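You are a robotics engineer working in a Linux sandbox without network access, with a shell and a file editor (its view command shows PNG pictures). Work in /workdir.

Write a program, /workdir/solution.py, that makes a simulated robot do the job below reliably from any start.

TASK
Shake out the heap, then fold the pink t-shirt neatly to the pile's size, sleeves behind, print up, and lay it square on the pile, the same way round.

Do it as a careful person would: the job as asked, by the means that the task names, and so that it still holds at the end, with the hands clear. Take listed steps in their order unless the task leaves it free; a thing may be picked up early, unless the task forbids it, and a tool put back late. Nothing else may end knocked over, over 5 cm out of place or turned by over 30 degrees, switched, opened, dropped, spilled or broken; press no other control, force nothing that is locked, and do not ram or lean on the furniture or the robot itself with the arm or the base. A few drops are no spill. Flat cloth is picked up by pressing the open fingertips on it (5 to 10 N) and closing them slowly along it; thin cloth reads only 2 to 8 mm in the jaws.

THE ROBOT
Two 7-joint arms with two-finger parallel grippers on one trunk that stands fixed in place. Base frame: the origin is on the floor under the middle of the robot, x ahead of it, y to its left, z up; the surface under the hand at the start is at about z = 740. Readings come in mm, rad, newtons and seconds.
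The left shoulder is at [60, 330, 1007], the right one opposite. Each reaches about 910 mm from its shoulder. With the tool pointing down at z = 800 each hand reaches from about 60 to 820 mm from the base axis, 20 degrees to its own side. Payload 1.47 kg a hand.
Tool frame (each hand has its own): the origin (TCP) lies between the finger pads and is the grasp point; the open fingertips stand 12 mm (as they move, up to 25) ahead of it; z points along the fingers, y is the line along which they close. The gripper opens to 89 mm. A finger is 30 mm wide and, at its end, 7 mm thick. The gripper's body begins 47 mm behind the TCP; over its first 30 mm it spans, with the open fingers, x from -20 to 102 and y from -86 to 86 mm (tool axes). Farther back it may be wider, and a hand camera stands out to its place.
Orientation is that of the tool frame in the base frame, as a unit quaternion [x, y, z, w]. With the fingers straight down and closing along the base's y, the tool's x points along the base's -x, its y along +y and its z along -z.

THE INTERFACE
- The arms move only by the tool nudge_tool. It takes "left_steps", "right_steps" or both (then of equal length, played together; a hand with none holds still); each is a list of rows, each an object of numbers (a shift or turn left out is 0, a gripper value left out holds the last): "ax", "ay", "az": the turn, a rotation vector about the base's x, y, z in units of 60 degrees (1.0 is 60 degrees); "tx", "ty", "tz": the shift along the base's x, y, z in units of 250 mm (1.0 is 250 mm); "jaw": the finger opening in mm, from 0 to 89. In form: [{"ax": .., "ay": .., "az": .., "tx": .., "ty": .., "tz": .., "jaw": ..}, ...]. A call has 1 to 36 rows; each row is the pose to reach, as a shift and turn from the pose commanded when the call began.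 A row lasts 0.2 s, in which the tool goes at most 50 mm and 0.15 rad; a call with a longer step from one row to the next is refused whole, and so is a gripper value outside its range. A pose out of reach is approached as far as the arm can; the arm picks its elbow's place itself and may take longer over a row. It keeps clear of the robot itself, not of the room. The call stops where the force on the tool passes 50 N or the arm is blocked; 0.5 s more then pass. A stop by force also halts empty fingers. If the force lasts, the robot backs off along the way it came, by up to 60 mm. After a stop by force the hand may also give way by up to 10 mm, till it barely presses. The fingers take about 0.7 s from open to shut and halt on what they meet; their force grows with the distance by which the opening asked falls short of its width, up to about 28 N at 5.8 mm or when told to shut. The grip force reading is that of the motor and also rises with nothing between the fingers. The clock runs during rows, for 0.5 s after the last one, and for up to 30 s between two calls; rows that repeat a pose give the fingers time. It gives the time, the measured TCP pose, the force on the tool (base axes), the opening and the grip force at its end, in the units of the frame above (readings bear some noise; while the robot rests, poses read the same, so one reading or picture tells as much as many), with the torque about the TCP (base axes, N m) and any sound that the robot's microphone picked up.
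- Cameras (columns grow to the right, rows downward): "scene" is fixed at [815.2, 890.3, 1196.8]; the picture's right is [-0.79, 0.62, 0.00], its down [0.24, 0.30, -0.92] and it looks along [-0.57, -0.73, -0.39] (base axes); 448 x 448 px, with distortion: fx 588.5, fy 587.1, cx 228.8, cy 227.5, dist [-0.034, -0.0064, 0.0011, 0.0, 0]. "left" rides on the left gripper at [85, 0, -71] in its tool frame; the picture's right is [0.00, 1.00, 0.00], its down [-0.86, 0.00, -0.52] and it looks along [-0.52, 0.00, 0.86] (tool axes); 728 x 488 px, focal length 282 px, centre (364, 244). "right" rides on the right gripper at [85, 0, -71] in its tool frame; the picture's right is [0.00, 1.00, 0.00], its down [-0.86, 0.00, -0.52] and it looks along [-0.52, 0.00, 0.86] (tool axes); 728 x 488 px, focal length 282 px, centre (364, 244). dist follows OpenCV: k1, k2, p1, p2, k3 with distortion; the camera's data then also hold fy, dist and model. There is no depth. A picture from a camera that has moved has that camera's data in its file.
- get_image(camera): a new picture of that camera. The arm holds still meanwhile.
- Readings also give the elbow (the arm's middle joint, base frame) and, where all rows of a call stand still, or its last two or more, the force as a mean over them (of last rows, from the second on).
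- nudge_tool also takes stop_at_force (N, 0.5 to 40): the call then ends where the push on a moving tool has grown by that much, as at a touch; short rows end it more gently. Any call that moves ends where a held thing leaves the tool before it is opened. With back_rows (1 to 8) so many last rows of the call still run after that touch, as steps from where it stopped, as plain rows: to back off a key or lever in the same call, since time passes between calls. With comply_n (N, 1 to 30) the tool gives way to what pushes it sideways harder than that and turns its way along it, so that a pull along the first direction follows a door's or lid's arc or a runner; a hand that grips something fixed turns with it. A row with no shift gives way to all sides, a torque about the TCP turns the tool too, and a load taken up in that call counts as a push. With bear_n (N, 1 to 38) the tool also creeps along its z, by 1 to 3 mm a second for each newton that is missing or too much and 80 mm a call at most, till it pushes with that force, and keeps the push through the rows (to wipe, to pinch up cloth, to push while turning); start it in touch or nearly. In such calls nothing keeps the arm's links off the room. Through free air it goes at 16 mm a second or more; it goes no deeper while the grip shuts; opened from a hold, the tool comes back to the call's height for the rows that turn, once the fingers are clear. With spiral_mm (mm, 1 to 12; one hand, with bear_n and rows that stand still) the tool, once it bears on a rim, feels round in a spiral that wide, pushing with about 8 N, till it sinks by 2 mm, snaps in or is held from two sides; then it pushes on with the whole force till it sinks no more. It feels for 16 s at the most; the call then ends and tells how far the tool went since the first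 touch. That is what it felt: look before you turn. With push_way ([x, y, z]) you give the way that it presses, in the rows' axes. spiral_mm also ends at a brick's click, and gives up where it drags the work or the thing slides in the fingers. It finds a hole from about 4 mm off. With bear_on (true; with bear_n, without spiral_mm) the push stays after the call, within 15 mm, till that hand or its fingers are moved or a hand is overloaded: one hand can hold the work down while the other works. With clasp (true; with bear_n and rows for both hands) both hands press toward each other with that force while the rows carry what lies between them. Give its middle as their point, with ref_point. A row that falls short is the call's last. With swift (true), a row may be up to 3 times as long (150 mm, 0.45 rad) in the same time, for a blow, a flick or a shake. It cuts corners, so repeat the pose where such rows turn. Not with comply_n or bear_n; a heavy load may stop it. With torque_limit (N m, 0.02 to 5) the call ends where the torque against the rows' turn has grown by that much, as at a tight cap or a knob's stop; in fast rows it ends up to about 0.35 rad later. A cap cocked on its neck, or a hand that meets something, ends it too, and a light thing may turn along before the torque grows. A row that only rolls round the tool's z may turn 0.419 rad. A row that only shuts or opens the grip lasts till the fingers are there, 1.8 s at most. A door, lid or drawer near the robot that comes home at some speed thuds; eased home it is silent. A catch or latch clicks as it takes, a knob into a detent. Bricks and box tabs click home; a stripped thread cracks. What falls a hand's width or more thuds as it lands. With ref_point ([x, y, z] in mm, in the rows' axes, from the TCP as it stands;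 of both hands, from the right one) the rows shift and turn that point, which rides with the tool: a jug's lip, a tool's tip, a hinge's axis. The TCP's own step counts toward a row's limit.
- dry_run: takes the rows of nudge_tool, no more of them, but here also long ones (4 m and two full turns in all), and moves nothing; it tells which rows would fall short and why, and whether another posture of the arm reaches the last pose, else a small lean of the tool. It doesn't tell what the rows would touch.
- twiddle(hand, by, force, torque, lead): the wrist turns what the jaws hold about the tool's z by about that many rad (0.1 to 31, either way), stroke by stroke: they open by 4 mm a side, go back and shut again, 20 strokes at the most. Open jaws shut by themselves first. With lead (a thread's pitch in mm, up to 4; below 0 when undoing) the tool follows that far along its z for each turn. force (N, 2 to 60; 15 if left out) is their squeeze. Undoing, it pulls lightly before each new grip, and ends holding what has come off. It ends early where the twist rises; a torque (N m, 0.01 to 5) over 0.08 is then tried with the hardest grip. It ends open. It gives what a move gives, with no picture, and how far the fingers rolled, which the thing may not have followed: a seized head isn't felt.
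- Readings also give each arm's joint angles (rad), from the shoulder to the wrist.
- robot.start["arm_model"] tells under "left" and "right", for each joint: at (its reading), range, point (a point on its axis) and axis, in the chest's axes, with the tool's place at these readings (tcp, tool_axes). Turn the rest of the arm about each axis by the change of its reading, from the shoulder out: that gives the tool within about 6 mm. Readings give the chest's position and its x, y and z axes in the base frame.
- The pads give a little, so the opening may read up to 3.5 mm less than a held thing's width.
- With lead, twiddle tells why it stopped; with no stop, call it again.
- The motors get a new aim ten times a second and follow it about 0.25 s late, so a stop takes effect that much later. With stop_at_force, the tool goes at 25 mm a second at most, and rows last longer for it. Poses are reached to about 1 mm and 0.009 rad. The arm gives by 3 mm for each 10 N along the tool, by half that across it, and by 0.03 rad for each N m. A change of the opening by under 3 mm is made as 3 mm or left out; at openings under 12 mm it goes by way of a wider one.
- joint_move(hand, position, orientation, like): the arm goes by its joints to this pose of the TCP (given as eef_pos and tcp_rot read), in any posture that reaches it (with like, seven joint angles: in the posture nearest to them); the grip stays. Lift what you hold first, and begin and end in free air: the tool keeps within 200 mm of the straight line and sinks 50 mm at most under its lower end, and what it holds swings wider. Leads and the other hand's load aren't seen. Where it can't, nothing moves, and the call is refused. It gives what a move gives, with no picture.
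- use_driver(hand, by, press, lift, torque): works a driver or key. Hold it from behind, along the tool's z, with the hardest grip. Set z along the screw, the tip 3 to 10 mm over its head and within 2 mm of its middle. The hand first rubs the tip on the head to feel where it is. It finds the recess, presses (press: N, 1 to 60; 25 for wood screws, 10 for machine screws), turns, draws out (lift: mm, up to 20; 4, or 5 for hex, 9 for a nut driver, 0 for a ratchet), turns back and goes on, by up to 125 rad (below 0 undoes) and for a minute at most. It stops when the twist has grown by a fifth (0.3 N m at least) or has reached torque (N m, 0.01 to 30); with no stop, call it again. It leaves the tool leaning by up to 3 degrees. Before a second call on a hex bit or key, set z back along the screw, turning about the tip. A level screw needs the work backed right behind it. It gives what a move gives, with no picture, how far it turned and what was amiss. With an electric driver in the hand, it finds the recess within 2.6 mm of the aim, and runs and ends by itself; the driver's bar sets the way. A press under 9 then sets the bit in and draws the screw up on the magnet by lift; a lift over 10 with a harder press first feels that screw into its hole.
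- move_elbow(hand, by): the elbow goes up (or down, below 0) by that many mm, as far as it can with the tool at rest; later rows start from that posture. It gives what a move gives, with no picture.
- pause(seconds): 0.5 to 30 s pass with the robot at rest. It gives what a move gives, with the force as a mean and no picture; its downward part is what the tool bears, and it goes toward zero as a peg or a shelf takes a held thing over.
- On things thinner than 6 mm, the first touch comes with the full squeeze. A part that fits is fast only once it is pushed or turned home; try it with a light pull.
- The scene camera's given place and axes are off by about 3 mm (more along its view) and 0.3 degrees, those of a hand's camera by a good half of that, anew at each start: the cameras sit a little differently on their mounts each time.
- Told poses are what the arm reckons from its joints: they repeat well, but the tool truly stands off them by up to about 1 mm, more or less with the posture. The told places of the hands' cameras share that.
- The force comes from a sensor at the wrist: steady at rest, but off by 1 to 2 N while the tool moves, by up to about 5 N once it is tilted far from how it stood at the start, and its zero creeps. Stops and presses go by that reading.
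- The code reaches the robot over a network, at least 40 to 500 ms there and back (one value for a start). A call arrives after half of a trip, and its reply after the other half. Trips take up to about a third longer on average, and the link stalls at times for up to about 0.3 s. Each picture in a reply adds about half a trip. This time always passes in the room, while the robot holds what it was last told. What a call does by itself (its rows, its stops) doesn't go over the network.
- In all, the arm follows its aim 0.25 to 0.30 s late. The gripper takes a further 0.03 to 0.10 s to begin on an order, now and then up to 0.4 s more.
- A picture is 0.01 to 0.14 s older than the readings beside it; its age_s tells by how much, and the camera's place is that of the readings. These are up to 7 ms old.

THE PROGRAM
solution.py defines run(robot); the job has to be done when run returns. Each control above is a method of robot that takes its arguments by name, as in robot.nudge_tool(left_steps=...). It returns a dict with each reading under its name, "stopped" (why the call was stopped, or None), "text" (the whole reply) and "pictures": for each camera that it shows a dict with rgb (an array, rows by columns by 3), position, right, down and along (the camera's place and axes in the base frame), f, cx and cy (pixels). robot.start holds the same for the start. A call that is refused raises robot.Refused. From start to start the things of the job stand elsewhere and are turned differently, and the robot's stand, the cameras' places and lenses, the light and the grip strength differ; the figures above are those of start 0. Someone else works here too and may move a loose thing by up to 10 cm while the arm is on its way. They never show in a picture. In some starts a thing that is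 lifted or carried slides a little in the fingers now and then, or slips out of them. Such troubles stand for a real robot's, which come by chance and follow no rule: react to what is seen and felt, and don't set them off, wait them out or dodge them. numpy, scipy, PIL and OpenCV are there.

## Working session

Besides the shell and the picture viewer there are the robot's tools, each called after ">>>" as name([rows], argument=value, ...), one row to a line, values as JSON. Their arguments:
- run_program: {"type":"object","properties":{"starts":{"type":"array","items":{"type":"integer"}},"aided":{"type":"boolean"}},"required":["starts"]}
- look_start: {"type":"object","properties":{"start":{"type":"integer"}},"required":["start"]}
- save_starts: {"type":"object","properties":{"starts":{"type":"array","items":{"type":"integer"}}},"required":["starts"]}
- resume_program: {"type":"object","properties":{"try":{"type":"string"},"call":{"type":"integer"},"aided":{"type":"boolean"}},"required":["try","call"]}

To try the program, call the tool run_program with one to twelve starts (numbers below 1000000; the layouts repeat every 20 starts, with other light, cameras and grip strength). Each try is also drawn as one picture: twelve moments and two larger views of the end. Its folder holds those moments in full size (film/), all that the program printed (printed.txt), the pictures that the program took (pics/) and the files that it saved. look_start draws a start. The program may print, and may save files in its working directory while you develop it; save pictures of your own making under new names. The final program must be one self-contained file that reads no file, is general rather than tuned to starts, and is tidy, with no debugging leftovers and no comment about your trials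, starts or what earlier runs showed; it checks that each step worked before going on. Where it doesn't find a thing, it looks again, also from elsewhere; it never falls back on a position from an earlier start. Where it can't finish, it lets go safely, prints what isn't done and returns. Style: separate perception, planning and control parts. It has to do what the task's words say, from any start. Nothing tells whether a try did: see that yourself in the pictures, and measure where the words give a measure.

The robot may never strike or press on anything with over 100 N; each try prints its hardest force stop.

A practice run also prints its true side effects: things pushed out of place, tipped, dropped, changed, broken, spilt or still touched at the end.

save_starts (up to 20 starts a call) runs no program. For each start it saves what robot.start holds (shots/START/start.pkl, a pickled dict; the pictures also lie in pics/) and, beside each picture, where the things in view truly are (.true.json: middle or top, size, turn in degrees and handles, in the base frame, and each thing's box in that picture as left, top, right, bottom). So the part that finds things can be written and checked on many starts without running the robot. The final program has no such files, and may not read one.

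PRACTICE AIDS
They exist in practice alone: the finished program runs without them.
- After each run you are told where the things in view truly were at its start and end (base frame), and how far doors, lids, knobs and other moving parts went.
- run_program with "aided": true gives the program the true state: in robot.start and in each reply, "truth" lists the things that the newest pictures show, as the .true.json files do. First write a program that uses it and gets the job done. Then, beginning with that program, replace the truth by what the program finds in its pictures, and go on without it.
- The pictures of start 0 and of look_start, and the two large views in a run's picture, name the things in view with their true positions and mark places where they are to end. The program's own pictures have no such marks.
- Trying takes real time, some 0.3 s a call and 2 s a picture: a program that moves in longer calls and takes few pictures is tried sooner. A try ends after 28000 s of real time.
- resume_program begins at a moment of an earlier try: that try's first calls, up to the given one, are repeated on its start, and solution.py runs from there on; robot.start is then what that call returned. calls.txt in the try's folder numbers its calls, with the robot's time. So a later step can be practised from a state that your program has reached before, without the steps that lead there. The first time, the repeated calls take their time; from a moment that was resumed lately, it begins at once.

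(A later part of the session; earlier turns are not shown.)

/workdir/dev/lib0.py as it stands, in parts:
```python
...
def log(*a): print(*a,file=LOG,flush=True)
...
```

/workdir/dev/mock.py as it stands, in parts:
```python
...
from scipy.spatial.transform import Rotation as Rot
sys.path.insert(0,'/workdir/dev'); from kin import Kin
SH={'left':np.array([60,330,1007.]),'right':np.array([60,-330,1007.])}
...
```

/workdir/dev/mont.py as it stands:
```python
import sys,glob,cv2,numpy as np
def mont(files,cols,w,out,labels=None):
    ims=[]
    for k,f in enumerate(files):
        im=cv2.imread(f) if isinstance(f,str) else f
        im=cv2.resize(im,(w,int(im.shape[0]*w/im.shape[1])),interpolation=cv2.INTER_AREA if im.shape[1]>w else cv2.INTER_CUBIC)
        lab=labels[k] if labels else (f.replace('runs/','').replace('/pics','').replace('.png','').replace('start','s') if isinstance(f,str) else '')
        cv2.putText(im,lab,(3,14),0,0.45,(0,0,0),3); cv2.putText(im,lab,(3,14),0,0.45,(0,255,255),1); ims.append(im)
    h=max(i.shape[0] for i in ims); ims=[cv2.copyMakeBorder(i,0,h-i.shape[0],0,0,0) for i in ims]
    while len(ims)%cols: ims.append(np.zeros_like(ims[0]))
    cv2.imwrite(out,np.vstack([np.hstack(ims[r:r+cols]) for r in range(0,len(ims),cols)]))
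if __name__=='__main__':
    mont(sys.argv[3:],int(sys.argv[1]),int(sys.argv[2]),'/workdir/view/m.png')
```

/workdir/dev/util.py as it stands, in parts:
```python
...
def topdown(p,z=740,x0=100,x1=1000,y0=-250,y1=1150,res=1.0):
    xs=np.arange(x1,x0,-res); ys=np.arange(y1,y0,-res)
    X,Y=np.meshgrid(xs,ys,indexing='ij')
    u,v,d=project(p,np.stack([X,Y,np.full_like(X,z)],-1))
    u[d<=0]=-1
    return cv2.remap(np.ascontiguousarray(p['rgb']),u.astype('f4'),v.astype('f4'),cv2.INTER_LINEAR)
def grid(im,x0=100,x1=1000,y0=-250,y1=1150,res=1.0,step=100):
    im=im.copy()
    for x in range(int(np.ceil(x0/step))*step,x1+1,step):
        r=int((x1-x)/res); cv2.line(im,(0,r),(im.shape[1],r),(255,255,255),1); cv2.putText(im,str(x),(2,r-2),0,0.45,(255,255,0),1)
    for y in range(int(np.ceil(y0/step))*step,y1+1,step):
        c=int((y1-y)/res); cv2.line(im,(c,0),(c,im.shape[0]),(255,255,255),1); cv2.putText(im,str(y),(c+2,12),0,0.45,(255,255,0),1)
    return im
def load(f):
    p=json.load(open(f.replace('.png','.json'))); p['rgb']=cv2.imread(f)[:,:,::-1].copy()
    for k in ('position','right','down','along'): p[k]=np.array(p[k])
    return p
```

```bash
cd /workdir; d=$(ls -d runs/* | tail -1); echo $d; cut -c1-230 $d/log.txt;  python3 dev/mont.py 4 400 $(ls $d/pics/*.png | tail -n 4)
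```

```text
runs/007_start0
t=74.2 real=9.5 n=12 left [620.7, 491.2, 780.7] err=1.1 aerr=0.005 F=[0.0, -0.1, 0.0] jaw=39.9 g=0.2 q=[-0.654, 0.574, 0.379, 1.93, -0.286, 0.524, -0.106] stop=None
t=74.2 real=9.5 n=12 right [625.6, 289.4, 780.5] err=0.8 aerr=0.002 F=[-0.3, -0.1, 1.6] jaw=39.9 g=0.0 q=[-1.861, -1.478, 2.185, 0.894, 1.663, 0.417, -0.744] stop=None
t=75.8 real=8.9 n=1 left [620.8, 491.8, 768.6] err=17.7 aerr=0.006 F=[0.1, -0.3, 1.6] jaw=39.9 g=0.3 q=[-0.644, 0.6, 0.365, 1.927, -0.295, 0.499, -0.101] stop=stopped in row 1 (left hand): the force on the tool changed 
t=77.4 real=12.0 n=1 right [625.9, 290.1, 771.3] err=20.6 aerr=0.004 F=[-0.5, -0.6, 3.2] jaw=39.9 g=0.6 q=[-1.871, -1.503, 2.187, 0.867, 1.67, 0.408, -0.74] stop=stopped in row 1 (right hand): the force on the tool changed
t=84.0 real=49.2 n=2 left [621.6, 491.6, 768.7] err=0.8 aerr=0.006 F=[-0.7, -1.6, 5.2] jaw=3.0 g=27.8 q=[-0.642, 0.604, 0.365, 1.922, -0.291, 0.506, -0.105] stop=None
t=90.1 real=44.4 n=2 right [625.5, 290.0, 771.2] err=0.4 aerr=0.007 F=[-0.6, 0.3, 5.7] jaw=3.4 g=10.4 q=[-1.871, -1.501, 2.19, 0.869, 1.679, 0.405, -0.754] stop=None
t=93.8 real=27.1 n=11 left [477.6, 520.7, 1174.1] err=3.0 aerr=0.006 F=[-0.2, -0.7, -0.2] jaw=2.7 g=28.1 q=[-1.257, -0.288, 0.571, 1.772, 0.44, 1.415, -0.972] stop=None
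t=93.8 real=27.1 n=11 right [420.0, 329.7, 1171.9] err=3.5 aerr=0.005 F=[-0.9, -0.2, 1.5] jaw=3.0 g=9.8 q=[-1.236, -0.833, 1.751, 1.267, 1.117, 0.813, -0.389] stop=None
pic scene [{'own_corners': [[456.0, 575.0, 843.0], [394.0, 344.0, 785.0], [349.0, 377.0, 1027.0], [483.0, 521.0, 1107.0]], 'neck': [460.0, 368.0, 1127.0], 'lies_open': 0.14}]
t=96.5 real=15.2 n=3 left [486.9, 556.4, 1173.9] err=93.4 aerr=0.008 F=[-0.6, -2.4, -0.2] jaw=2.7 g=27.2 q=[-1.262, -0.169, 0.571, 1.681, 0.377, 1.405, -0.97] stop=stopped in row 2 (left hand): the force on the tool changed 
w [np.float64(245.07977369395263)]
t=97.3 real=5.5 n=1 left [485.3, 548.6, 1173.3] err=0.8 aerr=0.006 F=[-0.3, -1.3, -0.3] jaw=2.7 g=28.1 q=[-1.255, -0.194, 0.567, 1.703, 0.389, 1.403, -0.969] stop=None
t=99.8 real=14.7 n=8 left [484.7, 548.0, 1173.9] err=0.7 aerr=0.006 F=[-0.3, -1.5, -0.2] jaw=2.7 g=28.2 q=[-1.223, -0.194, 0.539, 1.705, 0.384, 1.401, -0.967] stop=None
t=99.8 real=14.7 n=8 right [419.8, 330.4, 1172.5] err=2.9 aerr=0.005 F=[-0.7, 0.2, 1.7] jaw=3.0 g=10.7 q=[-1.239, -0.829, 1.758, 1.264, 1.11, 0.81, -0.386] stop=None
pic scene [{'own_corners': [[449.0, 603.0, 842.0], [417.0, 340.0, 784.0], [356.0, 386.0, 1024.0], [490.0, 550.0, 1106.0]], 'neck': [456.0, 388.0, 1147.0], 'lies_open': 0.14}]
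t=104.3 real=31.8 n=12 left [378.5, 576.6, 774.3] err=0.7 aerr=0.004 F=[0.5, -1.3, 1.9] jaw=3.0 g=28.0 q=[-1.234, 0.143, 0.536, 2.601, 0.784, 0.304, -1.707] stop=None
t=104.3 real=31.8 n=12 right [314.9, 359.6, 774.4] err=2.1 aerr=0.009 F=[-0.6, 0.1, 5.1] jaw=3.0 g=9.9 q=[-1.644, -0.998, 3.005, 1.569, 0.904, -0.349, -0.476] stop=None
pic scene [{'own_corners': [[626.0, 535.0, 741.0], [519.0, 304.0, 742.0], [374.0, 364.0, 741.0], [403.0, 574.0, 756.0]], 'neck': [352.0, 417.0, 757.0], 'lies_open': 0.63}]
t=105.8 real=9.9 n=1 left [378.9, 577.0, 773.5] err=0.5 aerr=0.006 F=[0.0, -0.5, 0.6] jaw=39.9 g=0.0 q=[-1.232, 0.148, 0.534, 2.597, 0.78, 0.302, -1.705] stop=None
t=105.8 real=9.9 n=1 right [314.0, 358.7, 772.1] err=3.3 aerr=0.005 F=[-1.0, 0.0, 3.0] jaw=40.3 g=0.1 q=[-1.648, -0.998, 3.009, 1.573, 0.901, -0.349, -0.476] stop=None
t=108.7 real=10.0 n=11 left [378.8, 576.8, 854.1] err=0.5 aerr=0.006 F=[0.0, -0.3, 0.1] jaw=39.9 g=0.2 q=[-1.236, -0.136, 0.489, 2.585, 0.675, 0.592, -1.553] stop=None
t=108.7 real=10.0 n=11 right [350.1, -0.9, 995.2] err=4.9 aerr=0.007 F=[-0.7, 0.3, 1.3] jaw=40.3 g=0.1 q=[0.024, -0.564, 0.759, 2.487, 0.658, 0.721, -0.513] stop=None
   TEXT []
t=111.9 real=3.6 n=9 left [500.2, 450.3, 1199.4] err=0.7 aerr=0.005 F=[0.1, -0.2, 0.1] jaw=88.9 g=0.0 q=[-1.297, -0.321, 0.771, 1.655, 0.353, 1.492, -0.511] stop=None
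pic left [{'own_corners': [[626.0, 535.0, 741.0], [520.0, 304.0, 742.0], [377.0, 361.0, 741.0], [403.0, 622.0, 760.0]], 'neck': [329.0, 410.0, 761.0], 'lies_open': 0.66}]
```

View /workdir/view/m.png

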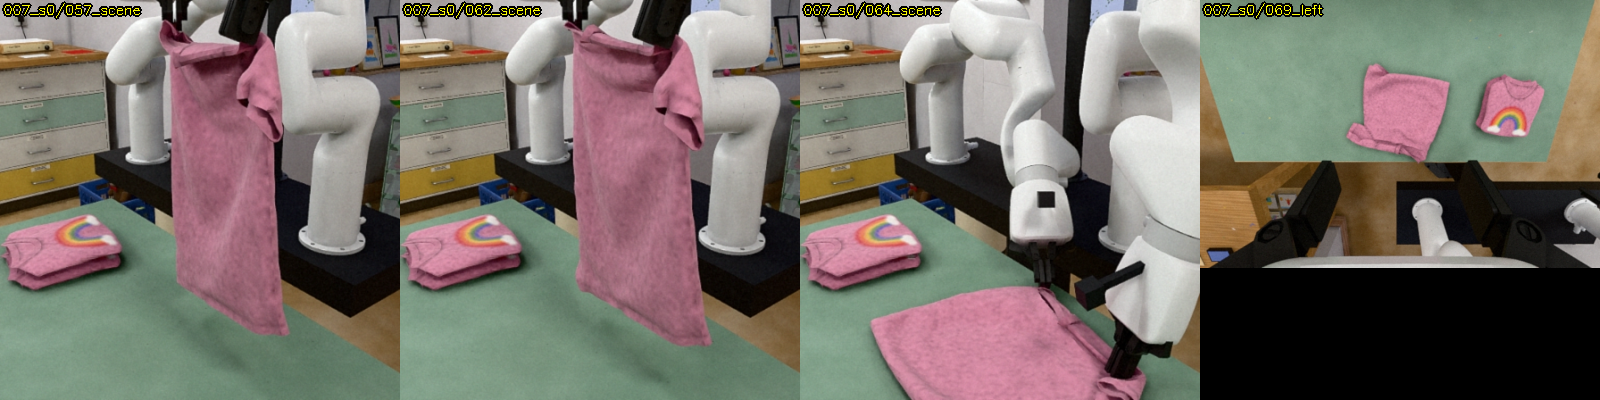

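```bash
cd /workdir; cat > dev/td.py <<'E'
import sys,glob; sys.path.insert(0,'/workdir/dev')
from util import *
from mont import mont
cols=int(sys.argv[1]); w=int(sys.argv[2]); fs=sys.argv[3:]
kw=dict(x0=250,x1=850,y0=150,y1=800,res=650/w)
ims=[grid(topdown(load(f),745,**kw),**kw)[:,:,::-1].copy() for f in fs]
mont(ims,cols,w,'/workdir/view/m.png',[' '*5+f.replace('runs/','').replace('/pics','').replace('.png','').replace('start','s') for f in fs])
E
python3 dev/td.py 1 700 runs/007_start0/pics/069_left.png
```

```text
(no output)
```

View /workdir/view/m.png

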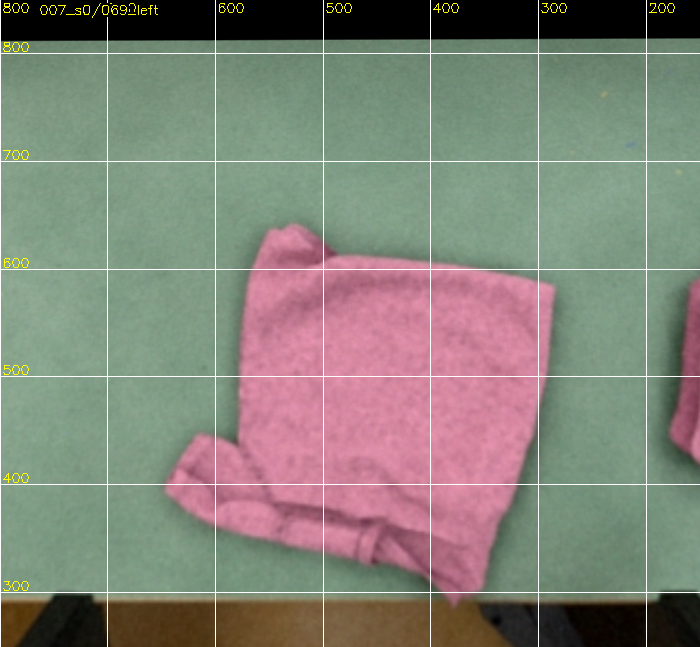

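```bash
cd /workdir; python3 - <<'E'
import sys; sys.path.insert(0,'dev')
from util import *
for i in range(20):
    s=pickle.load(open(f'shots/{i}/start.pkl','rb')); out=[]
    for c in ('left','right'):
        p=s['pictures'][c]; im=cv2.GaussianBlur(p['rgb'][:280].astype('f4'),(0,0),1)
        R,G,B=im[...,0]+1,im[...,1]+1,im[...,2]+1
        a=np.log(R/G); b=np.log(B/G)
        tb=(a<-0.03)&(G>50); pk=(a>0.15)&(b>0); wd=(a>0.1)&(b<-0.15)
        q=lambda v:'%5.2f %5.2f %5.2f'%tuple(np.percentile(v,[2,50,98]))
        if c=='right' or i%2==0: out.append(f"tab a {q(a[tb])} b {q(b[tb])} | pink a {q(a[pk])} b {q(b[pk])} | wood {np.median(a[wd]):.2f} {np.median(b[wd]):.2f}")
    print(i,out[0])
E
```

```text
0 tab a -0.23 -0.19 -0.13 b -0.21 -0.15 -0.13 | pink a  0.22  0.47  0.77 b  0.03  0.17  0.31 | wood 0.24 -0.44
1 tab a -0.19 -0.16 -0.09 b -0.28 -0.19 -0.17 | pink a  0.30  0.49  0.91 b  0.03  0.14  0.27 | wood 0.25 -0.38
2 tab a -0.22 -0.20 -0.17 b -0.13 -0.11 -0.10 | pink a  0.25  0.45  0.88 b  0.07  0.19  0.43 | wood 0.23 -0.32
3 tab a -0.26 -0.23 -0.06 b -0.15 -0.08  0.06 | pink a  0.19  0.37  0.72 b  0.09  0.20  0.33 | wood 0.16 -0.30
4 tab a -0.16 -0.14 -0.11 b -0.26 -0.23 -0.21 | pink a  0.38  0.48  0.77 b  0.03  0.09  0.21 | wood 0.26 -0.48
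5 tab a -0.31 -0.25 -0.15 b -0.16 -0.10 -0.08 | pink a  0.22  0.46  1.11 b  0.10  0.26  0.57 | wood 0.25 -0.36
6 tab a -0.30 -0.25 -0.06 b -0.22 -0.16 -0.03 | pink a  0.22  0.42  0.79 b  0.04  0.17  0.33 | wood 0.23 -0.42
7 tab a -0.20 -0.15 -0.08 b -0.26 -0.17 -0.15 | pink a  0.28  0.50  1.08 b  0.03  0.15  0.47 | wood 0.24 -0.37
8 tab a -0.20 -0.17 -0.15 b -0.19 -0.15 -0.13 | pink a  0.31  0.47  0.91 b  0.05  0.17  0.36 | wood 0.27 -0.35
9 tab a -0.23 -0.21 -0.08 b -0.32 -0.19 -0.17 | pink a  0.28  0.43  0.96 b  0.04  0.12  0.34 | wood 0.18 -0.39
10 tab a -0.25 -0.23 -0.09 b -0.19 -0.11 -0.10 | pink a  0.23  0.43  0.70 b  0.02  0.17  0.33 | wood 0.22 -0.39
11 tab a -0.24 -0.20 -0.11 b -0.15 -0.10 -0.08 | pink a  0.21  0.47  1.04 b  0.08  0.23  0.54 | wood 0.22 -0.30
12 tab a -0.24 -0.21 -0.07 b -0.23 -0.19 -0.15 | pink a  0.26  0.43  0.75 b  0.03  0.12  0.28 | wood 0.23 -0.43
13 tab a -0.29 -0.26 -0.14 b -0.16 -0.11 -0.08 | pink a  0.21  0.39  0.85 b  0.09  0.21  0.40 | wood 0.14 -0.30
14 tab a -0.24 -0.20 -0.06 b -0.30 -0.21 -0.19 | pink a  0.36  0.51  0.86 b  0.01  0.11  0.29 | wood 0.27 -0.53
15 tab a -0.20 -0.15 -0.10 b -0.22 -0.16 -0.14 | pink a  0.25  0.48  1.03 b  0.03  0.15  0.46 | wood 0.24 -0.36
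16 tab a -0.15 -0.12 -0.10 b -0.20 -0.18 -0.16 | pink a  0.40  0.55  0.96 b  0.04  0.14  0.33 | wood 0.33 -0.41
17 tab a -0.21 -0.18 -0.14 b -0.25 -0.19 -0.17 | pink a  0.30  0.48  1.05 b  0.04  0.15  0.40 | wood 0.23 -0.37
18 tab a -0.29 -0.25 -0.15 b -0.14 -0.09 -0.06 | pink a  0.24  0.41  0.90 b  0.12  0.23  0.48 | wood 0.21 -0.34
19 tab a -0.20 -0.16 -0.13 b -0.21 -0.15 -0.13 | pink a  0.25  0.50  0.96 b  0.04  0.18  0.40 | wood 0.24 -0.36
```

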